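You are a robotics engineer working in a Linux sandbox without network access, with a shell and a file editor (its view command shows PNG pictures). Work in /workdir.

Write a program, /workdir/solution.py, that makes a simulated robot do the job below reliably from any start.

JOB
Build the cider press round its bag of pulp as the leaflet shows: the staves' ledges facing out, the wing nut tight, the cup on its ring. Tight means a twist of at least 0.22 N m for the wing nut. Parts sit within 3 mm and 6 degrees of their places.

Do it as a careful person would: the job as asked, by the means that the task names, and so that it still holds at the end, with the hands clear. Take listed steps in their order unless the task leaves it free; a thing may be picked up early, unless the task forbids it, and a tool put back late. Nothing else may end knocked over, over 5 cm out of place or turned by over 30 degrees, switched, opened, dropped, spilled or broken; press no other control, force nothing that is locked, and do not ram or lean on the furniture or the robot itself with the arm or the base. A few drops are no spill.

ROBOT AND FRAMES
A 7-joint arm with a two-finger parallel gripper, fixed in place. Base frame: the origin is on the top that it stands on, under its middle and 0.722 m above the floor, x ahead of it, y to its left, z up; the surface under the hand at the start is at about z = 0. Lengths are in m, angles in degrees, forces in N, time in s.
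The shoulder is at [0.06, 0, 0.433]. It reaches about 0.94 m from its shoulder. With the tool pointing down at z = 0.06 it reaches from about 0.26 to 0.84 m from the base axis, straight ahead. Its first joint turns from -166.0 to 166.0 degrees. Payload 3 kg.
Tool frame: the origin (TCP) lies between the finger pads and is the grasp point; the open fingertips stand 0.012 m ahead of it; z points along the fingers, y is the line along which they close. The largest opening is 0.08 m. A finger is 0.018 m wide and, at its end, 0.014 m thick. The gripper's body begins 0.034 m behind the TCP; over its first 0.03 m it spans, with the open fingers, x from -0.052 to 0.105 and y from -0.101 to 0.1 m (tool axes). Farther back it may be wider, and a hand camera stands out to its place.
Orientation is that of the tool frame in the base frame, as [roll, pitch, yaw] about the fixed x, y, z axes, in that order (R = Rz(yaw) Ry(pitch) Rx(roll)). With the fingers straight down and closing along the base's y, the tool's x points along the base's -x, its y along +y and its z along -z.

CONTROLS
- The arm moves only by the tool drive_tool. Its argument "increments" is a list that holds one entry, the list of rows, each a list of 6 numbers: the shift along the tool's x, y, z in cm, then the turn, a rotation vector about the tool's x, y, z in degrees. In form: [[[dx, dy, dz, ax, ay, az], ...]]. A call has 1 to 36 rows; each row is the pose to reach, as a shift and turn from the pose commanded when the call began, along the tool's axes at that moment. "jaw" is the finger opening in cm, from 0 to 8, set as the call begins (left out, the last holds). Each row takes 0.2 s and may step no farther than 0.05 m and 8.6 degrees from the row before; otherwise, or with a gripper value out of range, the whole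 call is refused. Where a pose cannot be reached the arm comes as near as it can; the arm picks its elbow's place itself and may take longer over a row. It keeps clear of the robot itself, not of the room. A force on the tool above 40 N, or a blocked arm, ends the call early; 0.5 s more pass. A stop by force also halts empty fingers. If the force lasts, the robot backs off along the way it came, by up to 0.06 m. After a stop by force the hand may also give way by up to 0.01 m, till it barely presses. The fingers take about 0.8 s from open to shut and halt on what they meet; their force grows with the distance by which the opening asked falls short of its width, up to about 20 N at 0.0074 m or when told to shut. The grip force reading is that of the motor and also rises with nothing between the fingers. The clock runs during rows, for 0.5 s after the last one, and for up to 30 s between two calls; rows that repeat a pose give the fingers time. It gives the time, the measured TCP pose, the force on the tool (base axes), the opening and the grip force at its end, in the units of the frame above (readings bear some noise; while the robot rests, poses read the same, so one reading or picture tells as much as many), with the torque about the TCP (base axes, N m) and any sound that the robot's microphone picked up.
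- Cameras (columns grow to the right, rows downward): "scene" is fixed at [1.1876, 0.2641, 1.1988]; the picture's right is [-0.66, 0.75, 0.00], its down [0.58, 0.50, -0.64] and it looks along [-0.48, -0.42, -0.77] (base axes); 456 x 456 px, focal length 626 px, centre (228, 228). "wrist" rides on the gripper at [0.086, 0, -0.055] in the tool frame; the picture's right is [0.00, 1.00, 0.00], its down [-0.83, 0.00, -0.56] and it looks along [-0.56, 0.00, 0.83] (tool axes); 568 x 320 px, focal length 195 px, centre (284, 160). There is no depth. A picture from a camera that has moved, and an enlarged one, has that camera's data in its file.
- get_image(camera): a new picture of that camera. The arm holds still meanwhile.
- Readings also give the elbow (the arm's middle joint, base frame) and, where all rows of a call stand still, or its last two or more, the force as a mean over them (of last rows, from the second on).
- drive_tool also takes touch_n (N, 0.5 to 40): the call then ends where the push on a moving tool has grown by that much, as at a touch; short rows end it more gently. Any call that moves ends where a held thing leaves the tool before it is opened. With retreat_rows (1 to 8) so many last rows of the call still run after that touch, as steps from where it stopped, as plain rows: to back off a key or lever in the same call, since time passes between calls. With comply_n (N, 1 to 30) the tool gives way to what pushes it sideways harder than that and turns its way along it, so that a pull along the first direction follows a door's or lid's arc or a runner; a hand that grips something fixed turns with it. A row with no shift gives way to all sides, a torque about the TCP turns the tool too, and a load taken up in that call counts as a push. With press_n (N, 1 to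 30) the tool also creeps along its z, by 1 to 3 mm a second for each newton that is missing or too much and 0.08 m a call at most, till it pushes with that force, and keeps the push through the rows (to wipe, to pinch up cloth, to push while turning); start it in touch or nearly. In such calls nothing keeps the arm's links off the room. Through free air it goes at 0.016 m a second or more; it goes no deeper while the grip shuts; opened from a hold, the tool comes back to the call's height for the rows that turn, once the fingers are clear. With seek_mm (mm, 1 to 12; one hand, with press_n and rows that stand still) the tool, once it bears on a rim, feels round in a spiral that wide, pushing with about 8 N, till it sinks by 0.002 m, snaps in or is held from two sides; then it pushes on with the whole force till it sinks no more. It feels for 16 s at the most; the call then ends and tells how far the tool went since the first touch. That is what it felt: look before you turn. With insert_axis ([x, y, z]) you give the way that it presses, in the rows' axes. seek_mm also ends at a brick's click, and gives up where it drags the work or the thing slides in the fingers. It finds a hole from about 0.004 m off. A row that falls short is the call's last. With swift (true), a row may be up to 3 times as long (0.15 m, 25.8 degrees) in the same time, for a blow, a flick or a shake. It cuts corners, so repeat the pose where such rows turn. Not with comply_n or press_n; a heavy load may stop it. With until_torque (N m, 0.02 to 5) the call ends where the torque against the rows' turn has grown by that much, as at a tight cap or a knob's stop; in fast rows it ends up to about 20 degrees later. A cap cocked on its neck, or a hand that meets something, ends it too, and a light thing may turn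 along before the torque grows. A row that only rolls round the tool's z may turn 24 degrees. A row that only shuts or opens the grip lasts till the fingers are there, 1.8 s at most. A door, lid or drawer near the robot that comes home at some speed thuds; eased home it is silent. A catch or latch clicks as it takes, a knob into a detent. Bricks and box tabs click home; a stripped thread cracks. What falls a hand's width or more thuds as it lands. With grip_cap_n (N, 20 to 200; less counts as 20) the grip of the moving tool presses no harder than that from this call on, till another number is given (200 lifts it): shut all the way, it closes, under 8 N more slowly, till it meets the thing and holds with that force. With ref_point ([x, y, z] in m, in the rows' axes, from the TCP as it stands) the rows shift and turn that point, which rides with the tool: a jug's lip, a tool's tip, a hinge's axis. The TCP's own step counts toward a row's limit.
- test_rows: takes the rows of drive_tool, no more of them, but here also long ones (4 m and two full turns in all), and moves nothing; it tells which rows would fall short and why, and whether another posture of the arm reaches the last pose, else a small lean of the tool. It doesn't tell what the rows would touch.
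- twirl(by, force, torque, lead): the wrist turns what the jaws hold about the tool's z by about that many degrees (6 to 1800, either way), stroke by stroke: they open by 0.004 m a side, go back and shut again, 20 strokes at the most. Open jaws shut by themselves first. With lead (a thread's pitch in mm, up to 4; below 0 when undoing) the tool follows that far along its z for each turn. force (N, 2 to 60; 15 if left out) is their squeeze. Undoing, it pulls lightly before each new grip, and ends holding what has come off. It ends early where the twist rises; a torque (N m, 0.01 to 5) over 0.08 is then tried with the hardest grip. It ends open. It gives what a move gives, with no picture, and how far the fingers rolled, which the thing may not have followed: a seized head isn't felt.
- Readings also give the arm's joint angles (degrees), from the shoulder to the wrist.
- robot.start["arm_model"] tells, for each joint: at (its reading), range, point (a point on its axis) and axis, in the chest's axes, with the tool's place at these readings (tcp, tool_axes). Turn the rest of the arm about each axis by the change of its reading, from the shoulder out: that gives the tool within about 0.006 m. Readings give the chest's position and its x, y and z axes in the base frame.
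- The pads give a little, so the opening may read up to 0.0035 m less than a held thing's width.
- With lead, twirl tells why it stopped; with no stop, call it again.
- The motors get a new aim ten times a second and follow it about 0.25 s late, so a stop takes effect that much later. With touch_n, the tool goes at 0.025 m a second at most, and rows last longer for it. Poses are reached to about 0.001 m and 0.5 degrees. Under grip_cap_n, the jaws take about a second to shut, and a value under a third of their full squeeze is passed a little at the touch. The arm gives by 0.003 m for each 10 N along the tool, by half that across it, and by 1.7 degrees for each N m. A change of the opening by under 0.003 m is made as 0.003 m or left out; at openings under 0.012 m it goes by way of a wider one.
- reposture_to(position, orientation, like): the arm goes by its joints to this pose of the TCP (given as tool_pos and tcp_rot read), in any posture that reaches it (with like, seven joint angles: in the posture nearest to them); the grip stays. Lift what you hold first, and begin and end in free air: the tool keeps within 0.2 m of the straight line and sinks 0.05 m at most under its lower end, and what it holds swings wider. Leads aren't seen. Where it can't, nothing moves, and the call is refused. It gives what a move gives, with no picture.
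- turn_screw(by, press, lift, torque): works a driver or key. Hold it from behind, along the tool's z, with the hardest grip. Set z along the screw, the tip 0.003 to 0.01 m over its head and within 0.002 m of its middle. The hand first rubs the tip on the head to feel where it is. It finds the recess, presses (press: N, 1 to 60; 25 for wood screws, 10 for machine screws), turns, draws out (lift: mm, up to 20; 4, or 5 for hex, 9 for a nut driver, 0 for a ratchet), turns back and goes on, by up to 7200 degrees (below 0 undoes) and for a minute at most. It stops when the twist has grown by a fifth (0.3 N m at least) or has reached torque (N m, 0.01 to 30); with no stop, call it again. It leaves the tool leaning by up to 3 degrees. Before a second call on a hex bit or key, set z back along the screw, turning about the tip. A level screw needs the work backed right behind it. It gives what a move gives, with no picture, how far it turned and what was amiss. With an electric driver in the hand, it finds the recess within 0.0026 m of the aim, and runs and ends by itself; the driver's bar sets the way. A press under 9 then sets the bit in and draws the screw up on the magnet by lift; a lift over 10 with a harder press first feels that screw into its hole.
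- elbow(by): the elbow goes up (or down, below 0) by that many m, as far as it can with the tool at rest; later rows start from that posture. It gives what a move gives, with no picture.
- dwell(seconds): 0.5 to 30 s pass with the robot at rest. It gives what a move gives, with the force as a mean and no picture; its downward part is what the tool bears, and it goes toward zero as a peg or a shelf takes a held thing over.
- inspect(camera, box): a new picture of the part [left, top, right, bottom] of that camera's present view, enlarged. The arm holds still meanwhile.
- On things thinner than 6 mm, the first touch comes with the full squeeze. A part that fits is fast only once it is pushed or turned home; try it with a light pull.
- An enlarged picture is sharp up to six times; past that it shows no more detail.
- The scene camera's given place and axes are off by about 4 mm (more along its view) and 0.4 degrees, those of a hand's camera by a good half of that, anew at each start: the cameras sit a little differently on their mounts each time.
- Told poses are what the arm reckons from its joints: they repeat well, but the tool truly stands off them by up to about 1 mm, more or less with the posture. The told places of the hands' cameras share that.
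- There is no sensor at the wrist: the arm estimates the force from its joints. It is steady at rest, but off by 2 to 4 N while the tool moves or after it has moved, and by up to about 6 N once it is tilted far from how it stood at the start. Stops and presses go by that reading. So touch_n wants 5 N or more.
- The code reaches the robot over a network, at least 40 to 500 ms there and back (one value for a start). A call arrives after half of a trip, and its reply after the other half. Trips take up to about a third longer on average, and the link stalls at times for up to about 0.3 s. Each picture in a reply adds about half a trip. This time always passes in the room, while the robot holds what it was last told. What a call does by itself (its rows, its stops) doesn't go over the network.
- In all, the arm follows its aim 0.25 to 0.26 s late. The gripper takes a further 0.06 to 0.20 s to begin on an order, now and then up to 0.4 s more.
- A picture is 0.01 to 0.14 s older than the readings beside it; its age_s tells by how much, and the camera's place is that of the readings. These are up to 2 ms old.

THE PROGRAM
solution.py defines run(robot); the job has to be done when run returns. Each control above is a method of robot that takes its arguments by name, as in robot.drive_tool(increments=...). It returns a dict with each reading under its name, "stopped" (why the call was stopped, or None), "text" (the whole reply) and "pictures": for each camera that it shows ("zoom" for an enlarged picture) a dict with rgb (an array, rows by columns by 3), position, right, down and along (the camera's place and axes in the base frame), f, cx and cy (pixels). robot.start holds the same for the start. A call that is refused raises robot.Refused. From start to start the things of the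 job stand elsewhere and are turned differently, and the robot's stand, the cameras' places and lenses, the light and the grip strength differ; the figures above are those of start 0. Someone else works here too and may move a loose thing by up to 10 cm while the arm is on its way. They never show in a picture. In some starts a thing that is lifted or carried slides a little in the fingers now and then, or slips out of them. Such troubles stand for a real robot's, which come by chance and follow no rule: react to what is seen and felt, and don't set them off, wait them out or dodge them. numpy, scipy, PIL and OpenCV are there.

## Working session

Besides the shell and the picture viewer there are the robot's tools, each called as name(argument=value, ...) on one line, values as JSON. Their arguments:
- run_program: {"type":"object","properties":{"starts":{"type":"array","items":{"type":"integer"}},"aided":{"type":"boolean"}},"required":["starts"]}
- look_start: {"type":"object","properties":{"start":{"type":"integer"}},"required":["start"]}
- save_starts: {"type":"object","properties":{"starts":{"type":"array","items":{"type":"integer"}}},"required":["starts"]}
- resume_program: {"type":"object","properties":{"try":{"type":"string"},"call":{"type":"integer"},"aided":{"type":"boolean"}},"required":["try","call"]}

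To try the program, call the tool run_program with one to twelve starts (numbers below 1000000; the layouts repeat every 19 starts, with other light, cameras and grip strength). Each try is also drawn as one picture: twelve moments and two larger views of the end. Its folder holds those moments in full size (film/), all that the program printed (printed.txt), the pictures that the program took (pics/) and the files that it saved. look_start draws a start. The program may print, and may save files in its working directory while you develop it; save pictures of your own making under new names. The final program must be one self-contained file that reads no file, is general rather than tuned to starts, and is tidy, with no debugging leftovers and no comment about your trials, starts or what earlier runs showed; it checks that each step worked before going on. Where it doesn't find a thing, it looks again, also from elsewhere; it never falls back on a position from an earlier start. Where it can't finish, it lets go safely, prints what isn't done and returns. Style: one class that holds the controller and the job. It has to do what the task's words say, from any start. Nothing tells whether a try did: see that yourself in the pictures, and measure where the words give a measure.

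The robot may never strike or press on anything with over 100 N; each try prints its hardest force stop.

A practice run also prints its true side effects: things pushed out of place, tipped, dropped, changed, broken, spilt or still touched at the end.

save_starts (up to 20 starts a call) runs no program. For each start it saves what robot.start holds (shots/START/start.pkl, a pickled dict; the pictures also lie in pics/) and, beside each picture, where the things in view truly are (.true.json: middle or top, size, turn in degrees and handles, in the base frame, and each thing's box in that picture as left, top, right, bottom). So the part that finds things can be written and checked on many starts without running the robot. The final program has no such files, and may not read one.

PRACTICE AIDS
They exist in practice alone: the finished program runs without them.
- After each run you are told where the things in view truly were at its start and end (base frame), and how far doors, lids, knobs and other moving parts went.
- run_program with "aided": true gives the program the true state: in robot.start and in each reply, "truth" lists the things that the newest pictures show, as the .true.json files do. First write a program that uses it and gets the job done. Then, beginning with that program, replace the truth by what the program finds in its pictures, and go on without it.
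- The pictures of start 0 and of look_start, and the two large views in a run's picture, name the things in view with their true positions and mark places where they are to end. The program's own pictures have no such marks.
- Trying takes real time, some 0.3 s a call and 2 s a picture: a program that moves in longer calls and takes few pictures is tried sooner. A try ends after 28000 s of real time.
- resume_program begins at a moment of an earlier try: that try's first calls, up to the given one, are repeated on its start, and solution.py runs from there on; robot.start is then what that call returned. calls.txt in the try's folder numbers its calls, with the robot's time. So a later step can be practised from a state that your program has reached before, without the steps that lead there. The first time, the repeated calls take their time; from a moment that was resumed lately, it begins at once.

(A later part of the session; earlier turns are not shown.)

```bash
cd /workdir && python3 tools/mont.py /tmp/m.png 4 0.8 runs/008_start0/pics/*_zoom.png && cat runs/008_start0/printed.txt | head; python3 - <<'E'
import pickle
V,W,tr=pickle.load(open('runs/008_start0/survey.pk','rb'))
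for t in tr: print(t)
E
```

```text
18 18 32.52066707611084 46.8
4 40.91540026664734 58.3
{'name': 'press stand', 'centre': [0.391, -0.297, 0.12], 'size': [0.245, 0.176, 0.222], 'yaw': 179.0, 'tilt': 0, 'foot_top_z': [0.009, 0.231]}
{'name': 'stave', 'centre': [0.863, -0.202, 0.062], 'size': [0.032, 0.013, 0.105], 'yaw': -141.0, 'tilt': 0, 'foot_top_z': [0.009, 0.114]}
{'name': 'stave', 'centre': [0.489, -0.188, 0.062], 'size': [0.032, 0.013, 0.105], 'yaw': 172.0, 'tilt': 0, 'foot_top_z': [0.009, 0.114]}
{'name': 'stave', 'centre': [0.526, -0.436, 0.062], 'size': [0.032, 0.013, 0.105], 'yaw': 2.0, 'tilt': 0, 'foot_top_z': [0.009, 0.114]}
{'name': 'stave', 'centre': [0.622, -0.452, 0.062], 'size': [0.032, 0.013, 0.105], 'yaw': -120.0, 'tilt': 0, 'foot_top_z': [0.009, 0.114]}
{'name': 'stave', 'centre': [0.596, -0.068, 0.007], 'size': [0.032, 0.013, 0.105], 'yaw': 180.0, 'tilt': 90, 'foot_top_z': [0.0, 0.013]}
{'name': 'stave', 'centre': [0.751, -0.128, 0.053], 'size': [0.032, 0.013, 0.105], 'yaw': -167.0, 'tilt': 0, 'foot_top_z': [0.0, 0.105]}
{'name': 'stave', 'centre': [0.709, -0.386, 0.062], 'size': [0.032, 0.013, 0.105], 'yaw': 76.0, 'tilt': 0, 'foot_top_z': [0.009, 0.114]}
{'name': 'stave', 'centre': [0.537, -0.07, 0.007], 'size': [0.032, 0.013, 0.105], 'yaw': -28.0, 'tilt': 90, 'foot_top_z': [0.0, 0.013]}
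{'name': 'hoop', 'centre': [0.816, -0.361, 0.017], 'size': [0.18, 0.137, 0.016], 'yaw': 86.0, 'tilt': 0, 'foot_top_z': [0.009, 0.025]}
{'name': 'half plate', 'centre': [0.2, -0.204, 0.023], 'size': [0.044, 0.102, 0.028], 'yaw': 179.0, 'tilt': 0, 'foot_top_z': [0.009, 0.037]}
{'name': 'half plate', 'centre': [0.118, -0.203, 0.023], 'size': [0.044, 0.102, 0.028], 'yaw': 179.0, 'tilt': 0, 'foot_top_z': [0.009, 0.037]}
{'name': 'packing block', 'centre': [-0.005, -0.281, 0.019], 'size': [0.086, 0.02, 0.02], 'yaw': -7.0, 'tilt': 0, 'foot_top_z': [0.009, 0.029]}
{'name': 'packing block', 'centre': [0.142, -0.363, 0.019], 'size': [0.086, 0.02, 0.02], 'yaw': 113.0, 'tilt': 0, 'foot_top_z': [0.009, 0.029]}
{'name': 'iron disc', 'centre': [0.03, -0.181, 0.015], 'size': [0.056, 0.053, 0.012], 'yaw': 179.0, 'tilt': 0, 'foot_top_z': [0.009, 0.021]}
{'name': 'enamel cup', 'centre': [0.327, -0.141, 0.027], 'size': [0.052, 0.051, 0.036], 'yaw': -73.0, 'tilt': 0, 'foot_top_z': [0.009, 0.045]}
```

View /tmp/m.png

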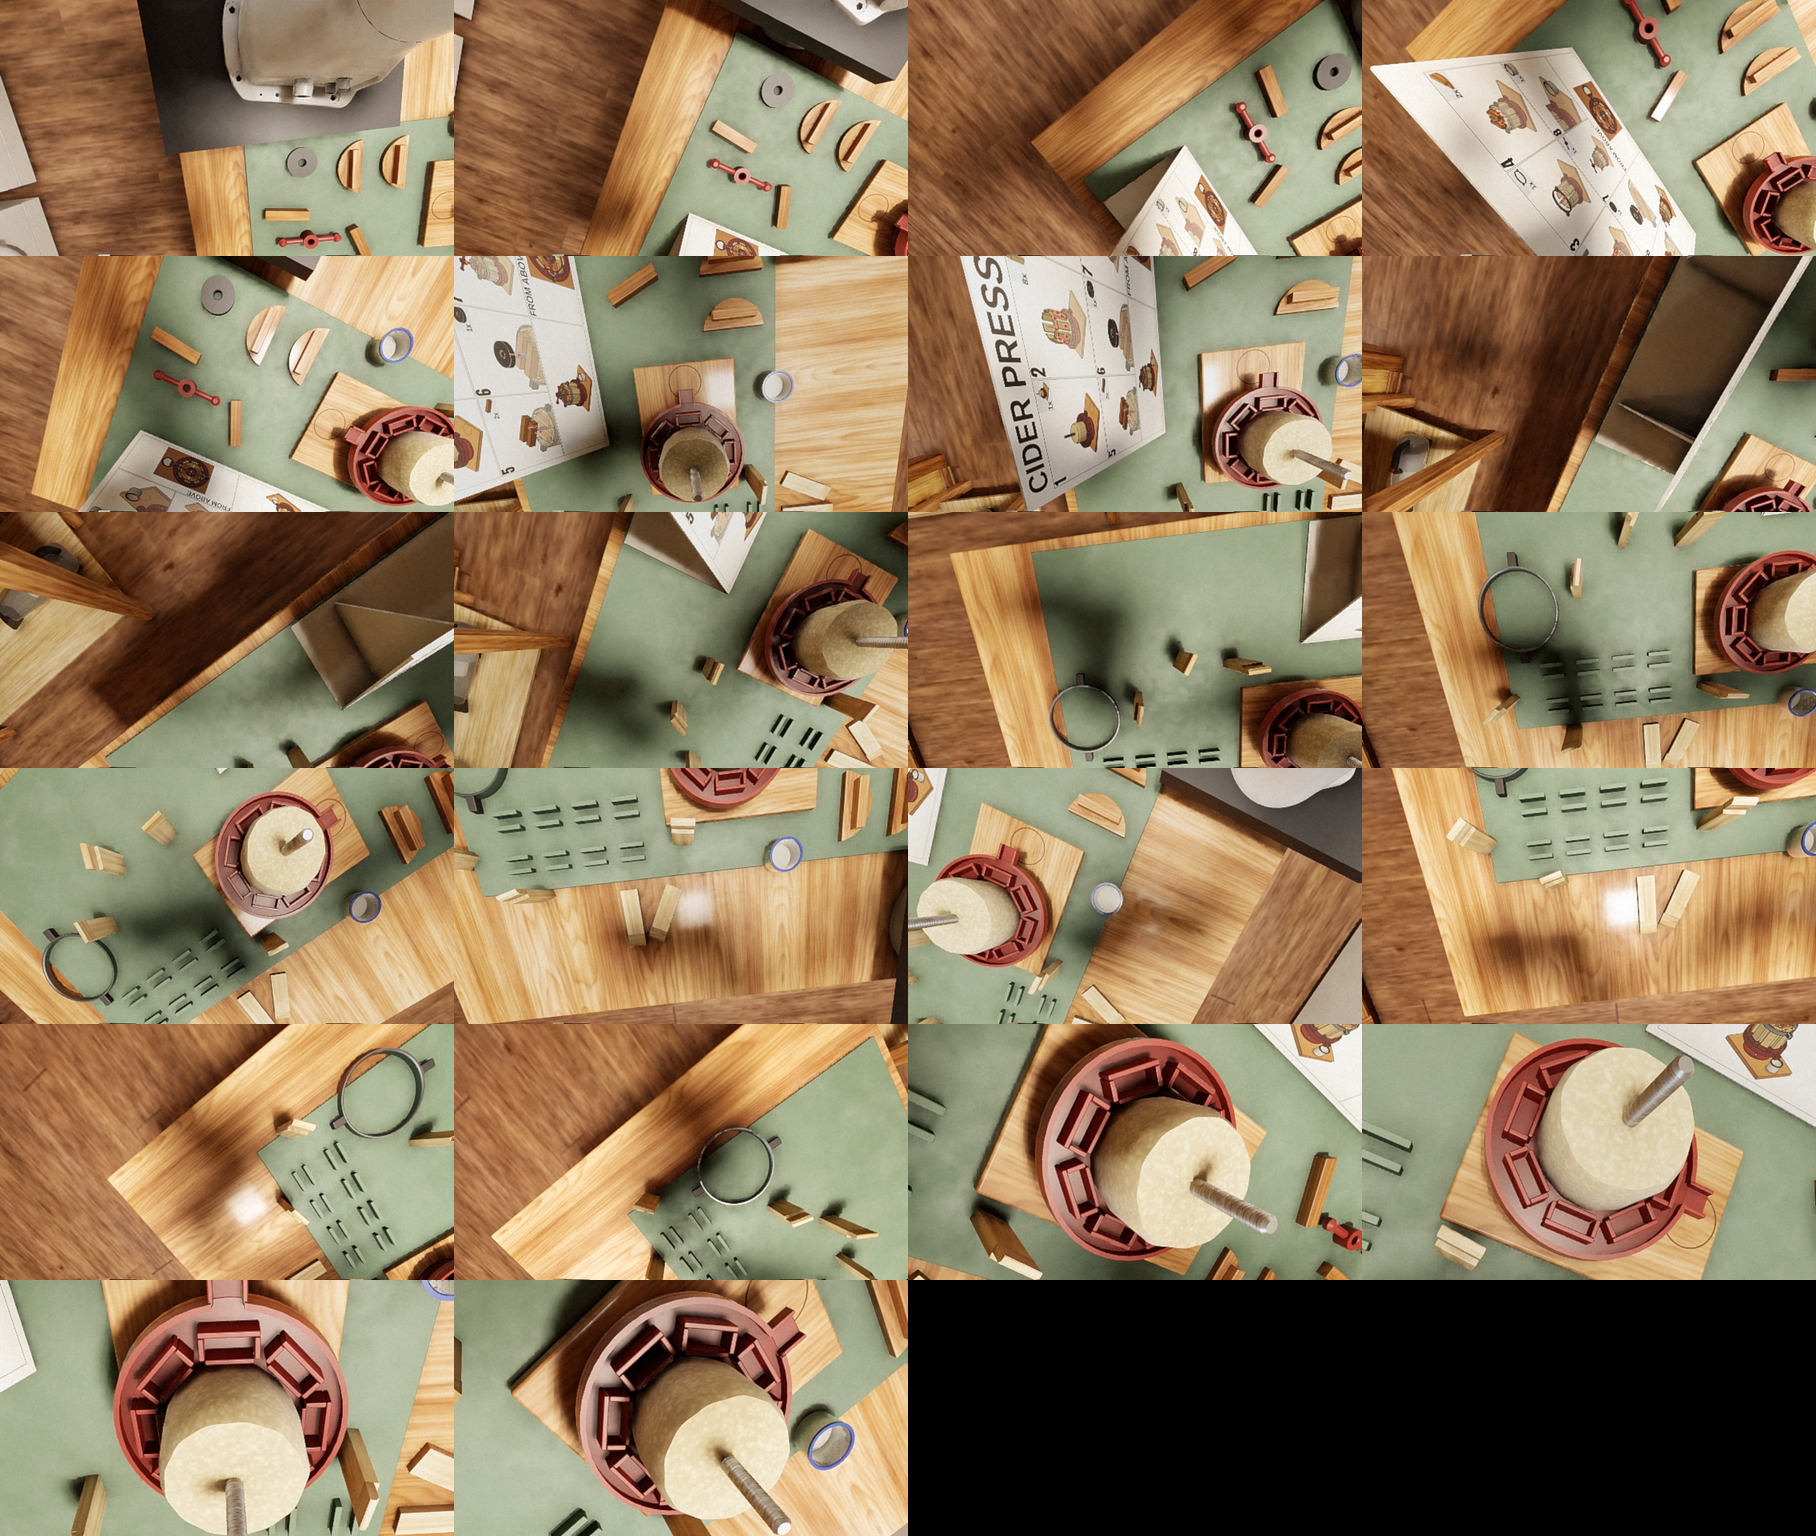

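View /workdir/start0/pics/000_scene.png

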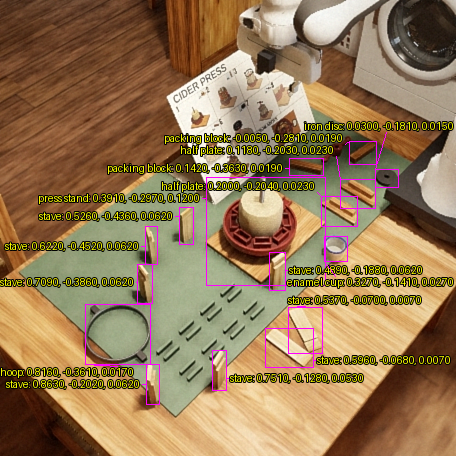

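```bash
cd /workdir && python3 tools/mont.py /tmp/m.png 5 0.75 $(for i in $(seq 0 18); do ls shots/$i/pics/*scene.png; done) && ls shots/0 shots/0/pics && cat shots/0/pics/*scene.true.json | head -c 1500
```

```text
shots/0:
pics
start.pkl

shots/0/pics:
000_scene.json
000_scene.png
000_scene.true.json
000_wrist.json
000_wrist.png
000_wrist.true.json
{"time_s": 0.0, "things": [{"name": "press stand", "centre": [0.391, -0.297, 0.12], "size": [0.245, 0.176, 0.222], "yaw": 179.0, "tilt": 0, "foot_top_z": [0.009, 0.231], "box": [206, 177, 325, 285]}, {"name": "stave", "centre": [0.863, -0.202, 0.062], "size": [0.032, 0.013, 0.105], "yaw": -141.0, "tilt": 0, "foot_top_z": [0.009, 0.114], "box": [146, 364, 159, 404]}, {"name": "stave", "centre": [0.489, -0.188, 0.062], "size": [0.032, 0.013, 0.105], "yaw": 172.0, "tilt": 0, "foot_top_z": [0.009, 0.114], "box": [269, 252, 285, 290]}, {"name": "stave", "centre": [0.526, -0.436, 0.062], "size": [0.032, 0.013, 0.105], "yaw": 2.0, "tilt": 0, "foot_top_z": [0.009, 0.114], "box": [179, 207, 193, 244]}, {"name": "stave", "centre": [0.622, -0.452, 0.062], "size": [0.032, 0.013, 0.105], "yaw": -120.0, "tilt": 0, "foot_top_z": [0.009, 0.114], "box": [145, 226, 157, 264]}, {"name": "stave", "centre": [0.596, -0.068, 0.007], "size": [0.032, 0.013, 0.105], "yaw": 180.0, "tilt": 90, "foot_top_z": [0.0, 0.013], "box": [265, 328, 313, 367]}, {"name": "stave", "centre": [0.751, -0.128, 0.053], "size": [0.032, 0.013, 0.105], "yaw": -167.0, "tilt": 0, "foot_top_z": [0.0, 0.105], "box": [212, 350, 226, 390]}, {"name": "stave", "centre": [0.709, -0.386, 0.062], "size": [0.032, 0.013, 0.105], "yaw": 76.0, "tilt": 0, "foot_top_z": [0.009, 0.114], "box": [137, 264, 152, 303]}, {"name": "stave", "centre": [0.537, -0.07, 0.007], "size": [0.032, 0.013,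 0.105], "yaw": -28.0, "tilt": 90, "foot_top_z": [0.0,
```

View /tmp/m.png

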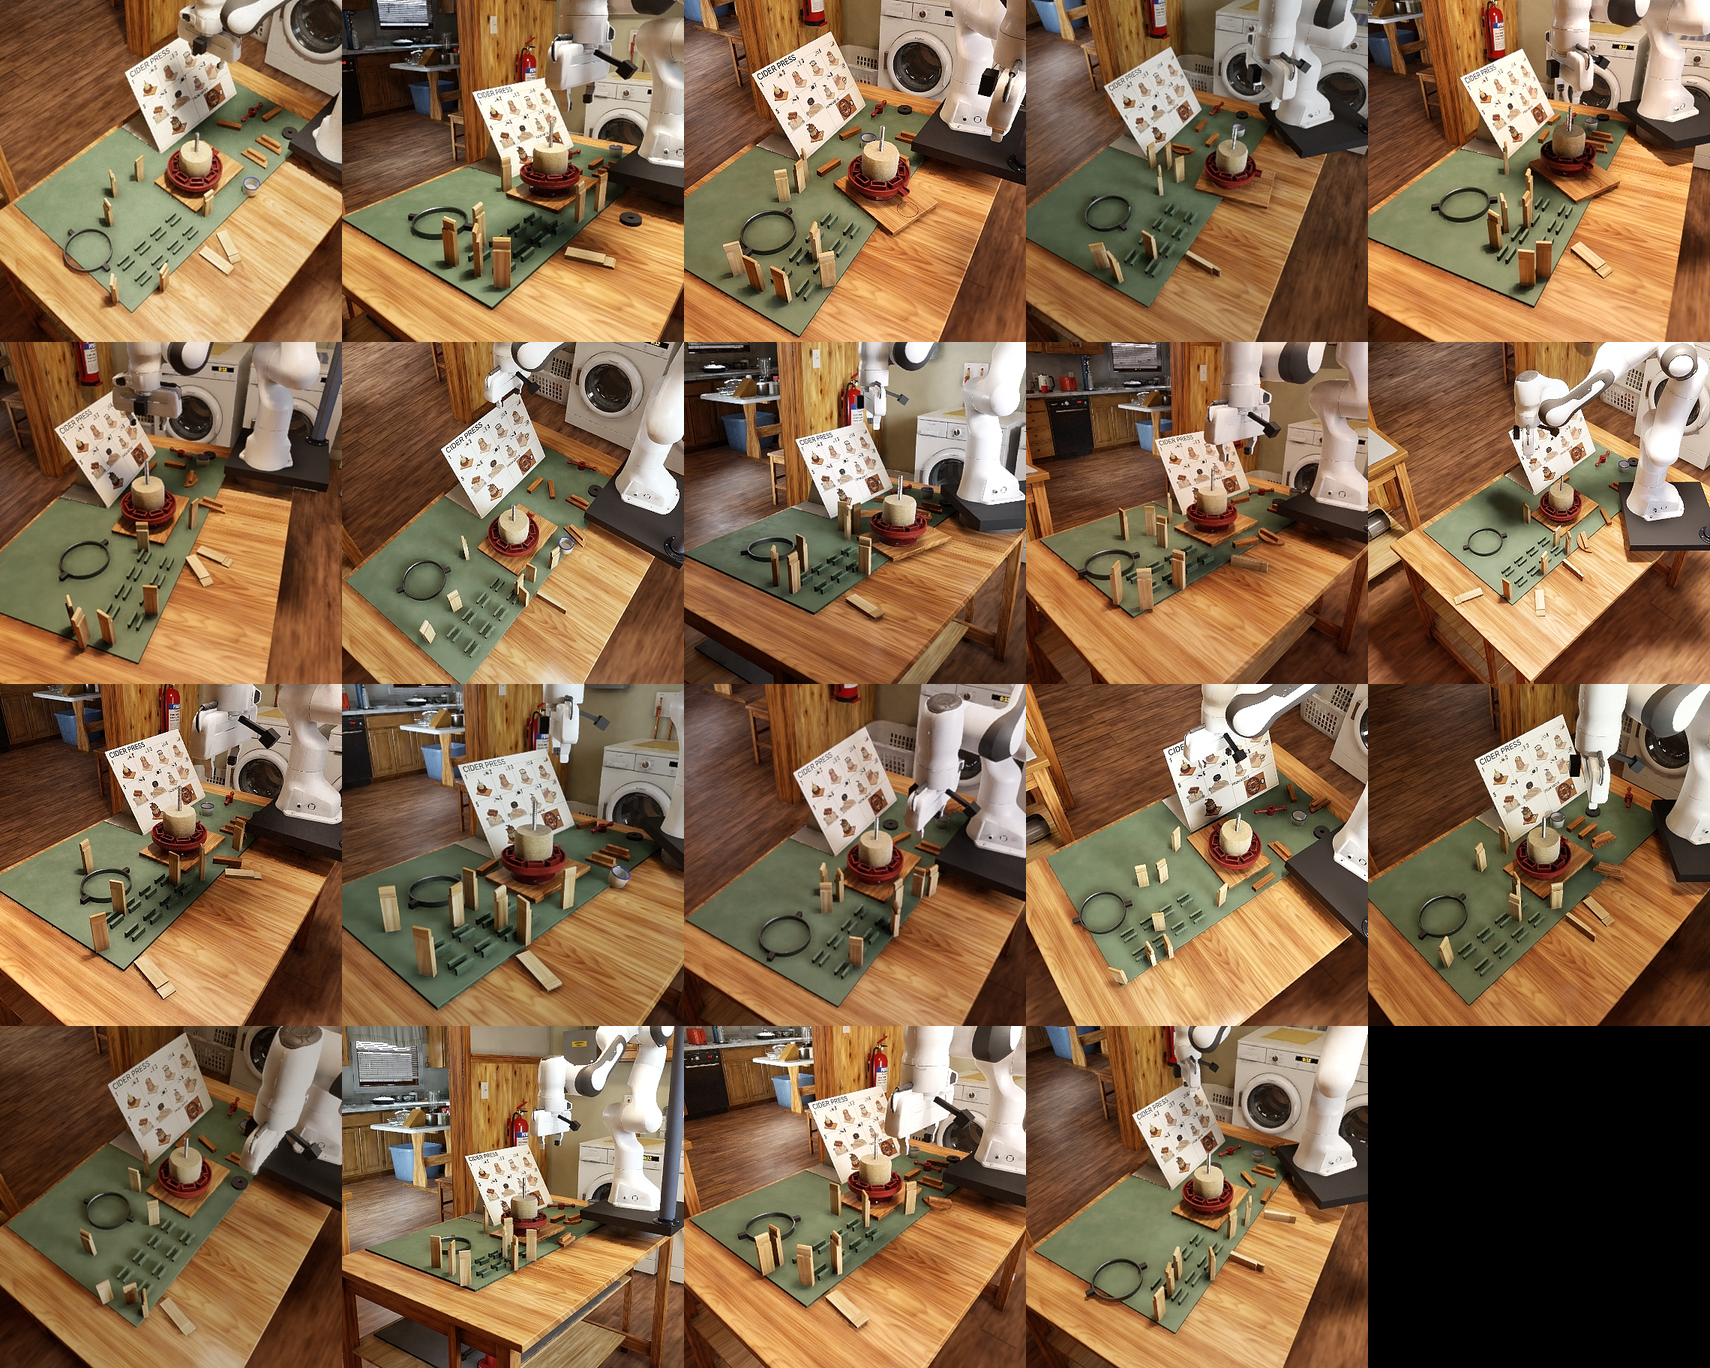

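```bash
cd /workdir && cat > /tmp/t.py <<'E'
import sys; sys.path.insert(0,'/workdir/dev')
from devlib import *
ims=[]
for s in range(19):
    st=pickle.load(open(f'shots/{s}/start.pkl','rb'))
    out=[]
    for cam in ('scene','wrist'):
        rgb=cv2.GaussianBlur(st['pictures'][cam]['rgb'].astype(np.float32),None,1)+8
        a=np.log(rgb[...,1]/rgb[...,0]); b=np.log(rgb[...,1]/rgb[...,2])
        m=(b>0.12)&(a>-0.12)
        h,e=np.histogram(a[m],np.arange(-.12,.5,.02)); k=h.argmax()
        mm=m&(np.abs(a-e[k])<.04)
        out.append('%s mode %.2f b %.2f n %d'%(cam,e[k],np.median(b[mm]) if mm.any() else 0,mm.sum()))
        if cam=='scene': ims.append(np.dstack([np.clip(b*300,0,255),np.clip((a+.3)*400,0,255),(m*255)]).astype(np.uint8)[::2,::2])
    print(s,*out, st['pictures']['wrist']['f'], st['pictures']['wrist']['rgb'].shape)
grid(ims,7,'/tmp/m.png')
E
python3 /tmp/t.py
```

```text
0 scene mode 0.06 b 0.24 n 37258 wrist mode 0.06 b 0.23 n 24219 194.6 (320, 568, 3)
1 scene mode 0.08 b 0.29 n 21523 wrist mode 0.06 b 0.30 n 24277 194.6 (320, 568, 3)
2 scene mode -0.02 b 0.33 n 35907 wrist mode 0.06 b 0.25 n 9732 194.6 (320, 568, 3)
3 scene mode 0.10 b 0.27 n 28901 wrist mode 0.10 b 0.30 n 26367 194.6 (320, 568, 3)
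4 scene mode 0.00 b 0.31 n 29862 wrist mode 0.04 b 0.31 n 34235 194.6 (320, 568, 3)
5 scene mode 0.00 b 0.34 n 33202 wrist mode 0.02 b 0.34 n 22512 194.6 (320, 568, 3)
6 scene mode 0.08 b 0.25 n 34985 wrist mode 0.08 b 0.28 n 26526 194.6 (320, 568, 3)
7 scene mode 0.08 b 0.21 n 13996 wrist mode 0.12 b 0.23 n 23548 194.6 (320, 568, 3)
8 scene mode -0.04 b 0.33 n 13220 wrist mode 0.00 b 0.29 n 24463 194.6 (320, 568, 3)
9 scene mode 0.04 b 0.23 n 18528 wrist mode 0.02 b 0.24 n 33507 194.6 (320, 568, 3)
10 scene mode 0.04 b 0.26 n 25056 wrist mode -0.02 b 0.29 n 24068 194.6 (320, 568, 3)
11 scene mode 0.12 b 0.24 n 26406 wrist mode 0.08 b 0.26 n 28120 194.6 (320, 568, 3)
12 scene mode 0.02 b 0.25 n 28459 wrist mode 0.02 b 0.28 n 18986 194.6 (320, 568, 3)
13 scene mode 0.06 b 0.27 n 34266 wrist mode 0.02 b 0.28 n 40994 194.6 (320, 568, 3)
14 scene mode 0.02 b 0.36 n 30312 wrist mode 0.02 b 0.37 n 22765 194.6 (320, 568, 3)
15 scene mode 0.04 b 0.32 n 29724 wrist mode 0.08 b 0.26 n 16178 194.6 (320, 568, 3)
16 scene mode -0.12 b 0.17 n 13397 wrist mode -0.06 b 0.39 n 30613 194.6 (320, 568, 3)
17 scene mode 0.02 b 0.30 n 18557 wrist mode 0.02 b 0.30 n 21091 194.6 (320, 568, 3)
18 scene mode 0.04 b 0.29 n 28286 wrist mode 0.08 b 0.27 n 22951 194.6 (320, 568, 3)
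```

View /tmp/m.png

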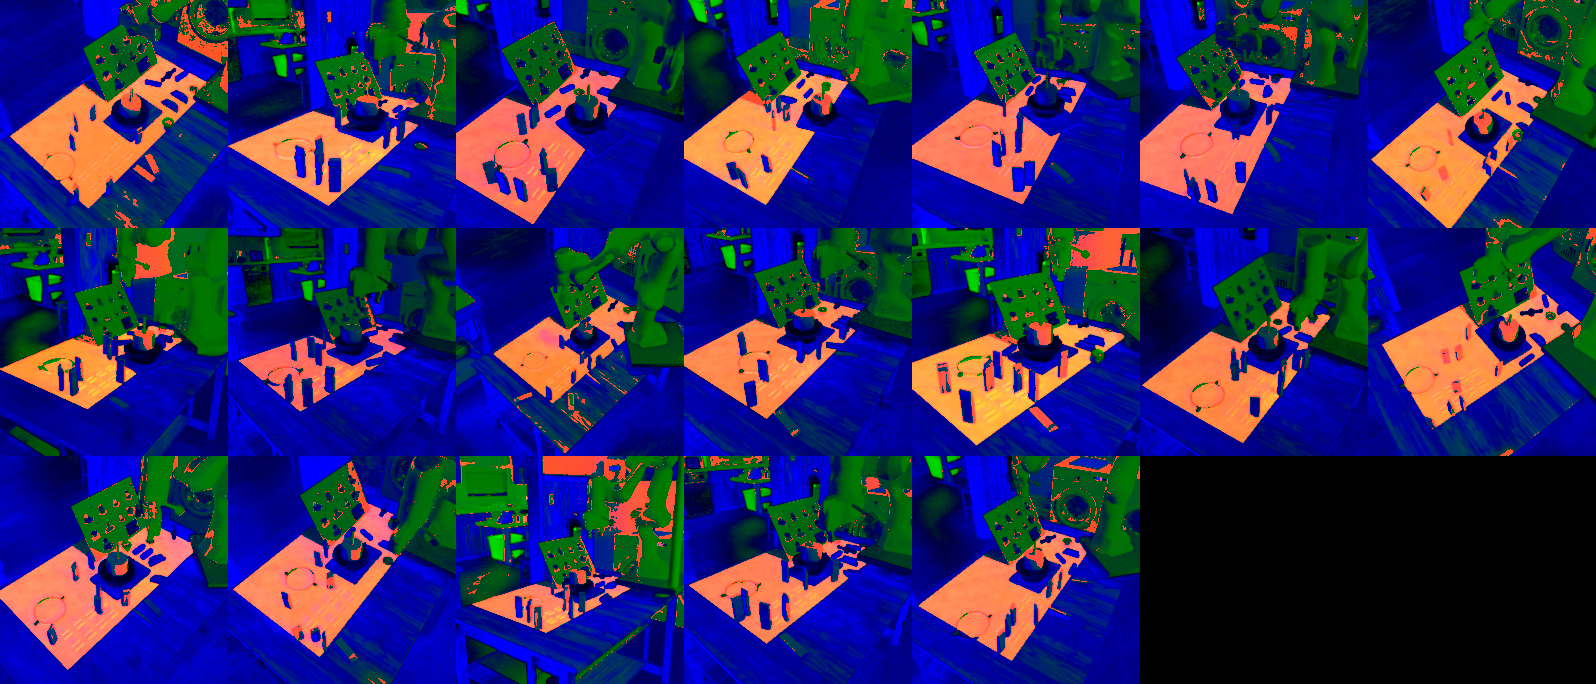

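```bash
cd /workdir && cat > dev/p5_find.py <<'E'


# ---------------------------------------------------------------- finding things

def is_green(rgb):
    red, green, blue = np.moveaxis(rgb + 8, -1, 0)
    return (green > 0.91 * red) & (green > 1.16 * blue)
E
python3 - <<'E'
import re
p='/workdir/dev/p6_control.py'
s=open(p).read()
old=s[s.index("        green = cv2.morphologyEx("):s.index("        return list(spots)")]
new='''        green = is_green(sample(scene, cells)) & in_frame(scene, cells) & (np.linalg.norm(cells, axis=2) < 1.1)
        green = cv2.morphologyEx(green.astype(np.uint8), cv2.MORPH_OPEN, np.ones((5, 5)))
        if green.sum() > 1000:
            spots = spots[cKDTree(cells[green > 0]).query(spots)[0] < 0.19]
'''
open(p,'w').write(s.replace(old,new))
E
cat > /tmp/t.py <<'E'
import sys; sys.path.insert(0,'/workdir/dev')
from devlib import *
G=load('p1_geom','dbg','p2_arm','p3_vision','p4_shapes','p5_find','p6_control'); globals().update(G)
for s in range(19):
    st=pickle.load(open(f'shots/{s}/start.pkl','rb'))
    c=CiderPress(Record(start=st)); sp=np.array(c.survey_spots())
    tr=json.load(open(f'shots/{s}/pics/000_scene.true.json'))['things']
    P=np.array([t['centre'] for t in tr]); P[:,2]=0
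    print(s,len(sp),cKDTree(sp).query(P)[0].max().round(2))
E
python3 /tmp/t.py
```

```text
0 18 0.14
1 19 0.13
2 15 0.13
3 18 0.14
4 16 0.13
5 18 0.12
6 15 0.13
7 18 0.15
8 15 0.15
9 21 0.13
10 17 0.13
11 20 0.13
12 19 0.14
13 16 0.13
14 17 0.12
15 15 0.12
16 15 0.15
17 17 0.12
18 20 0.14
```

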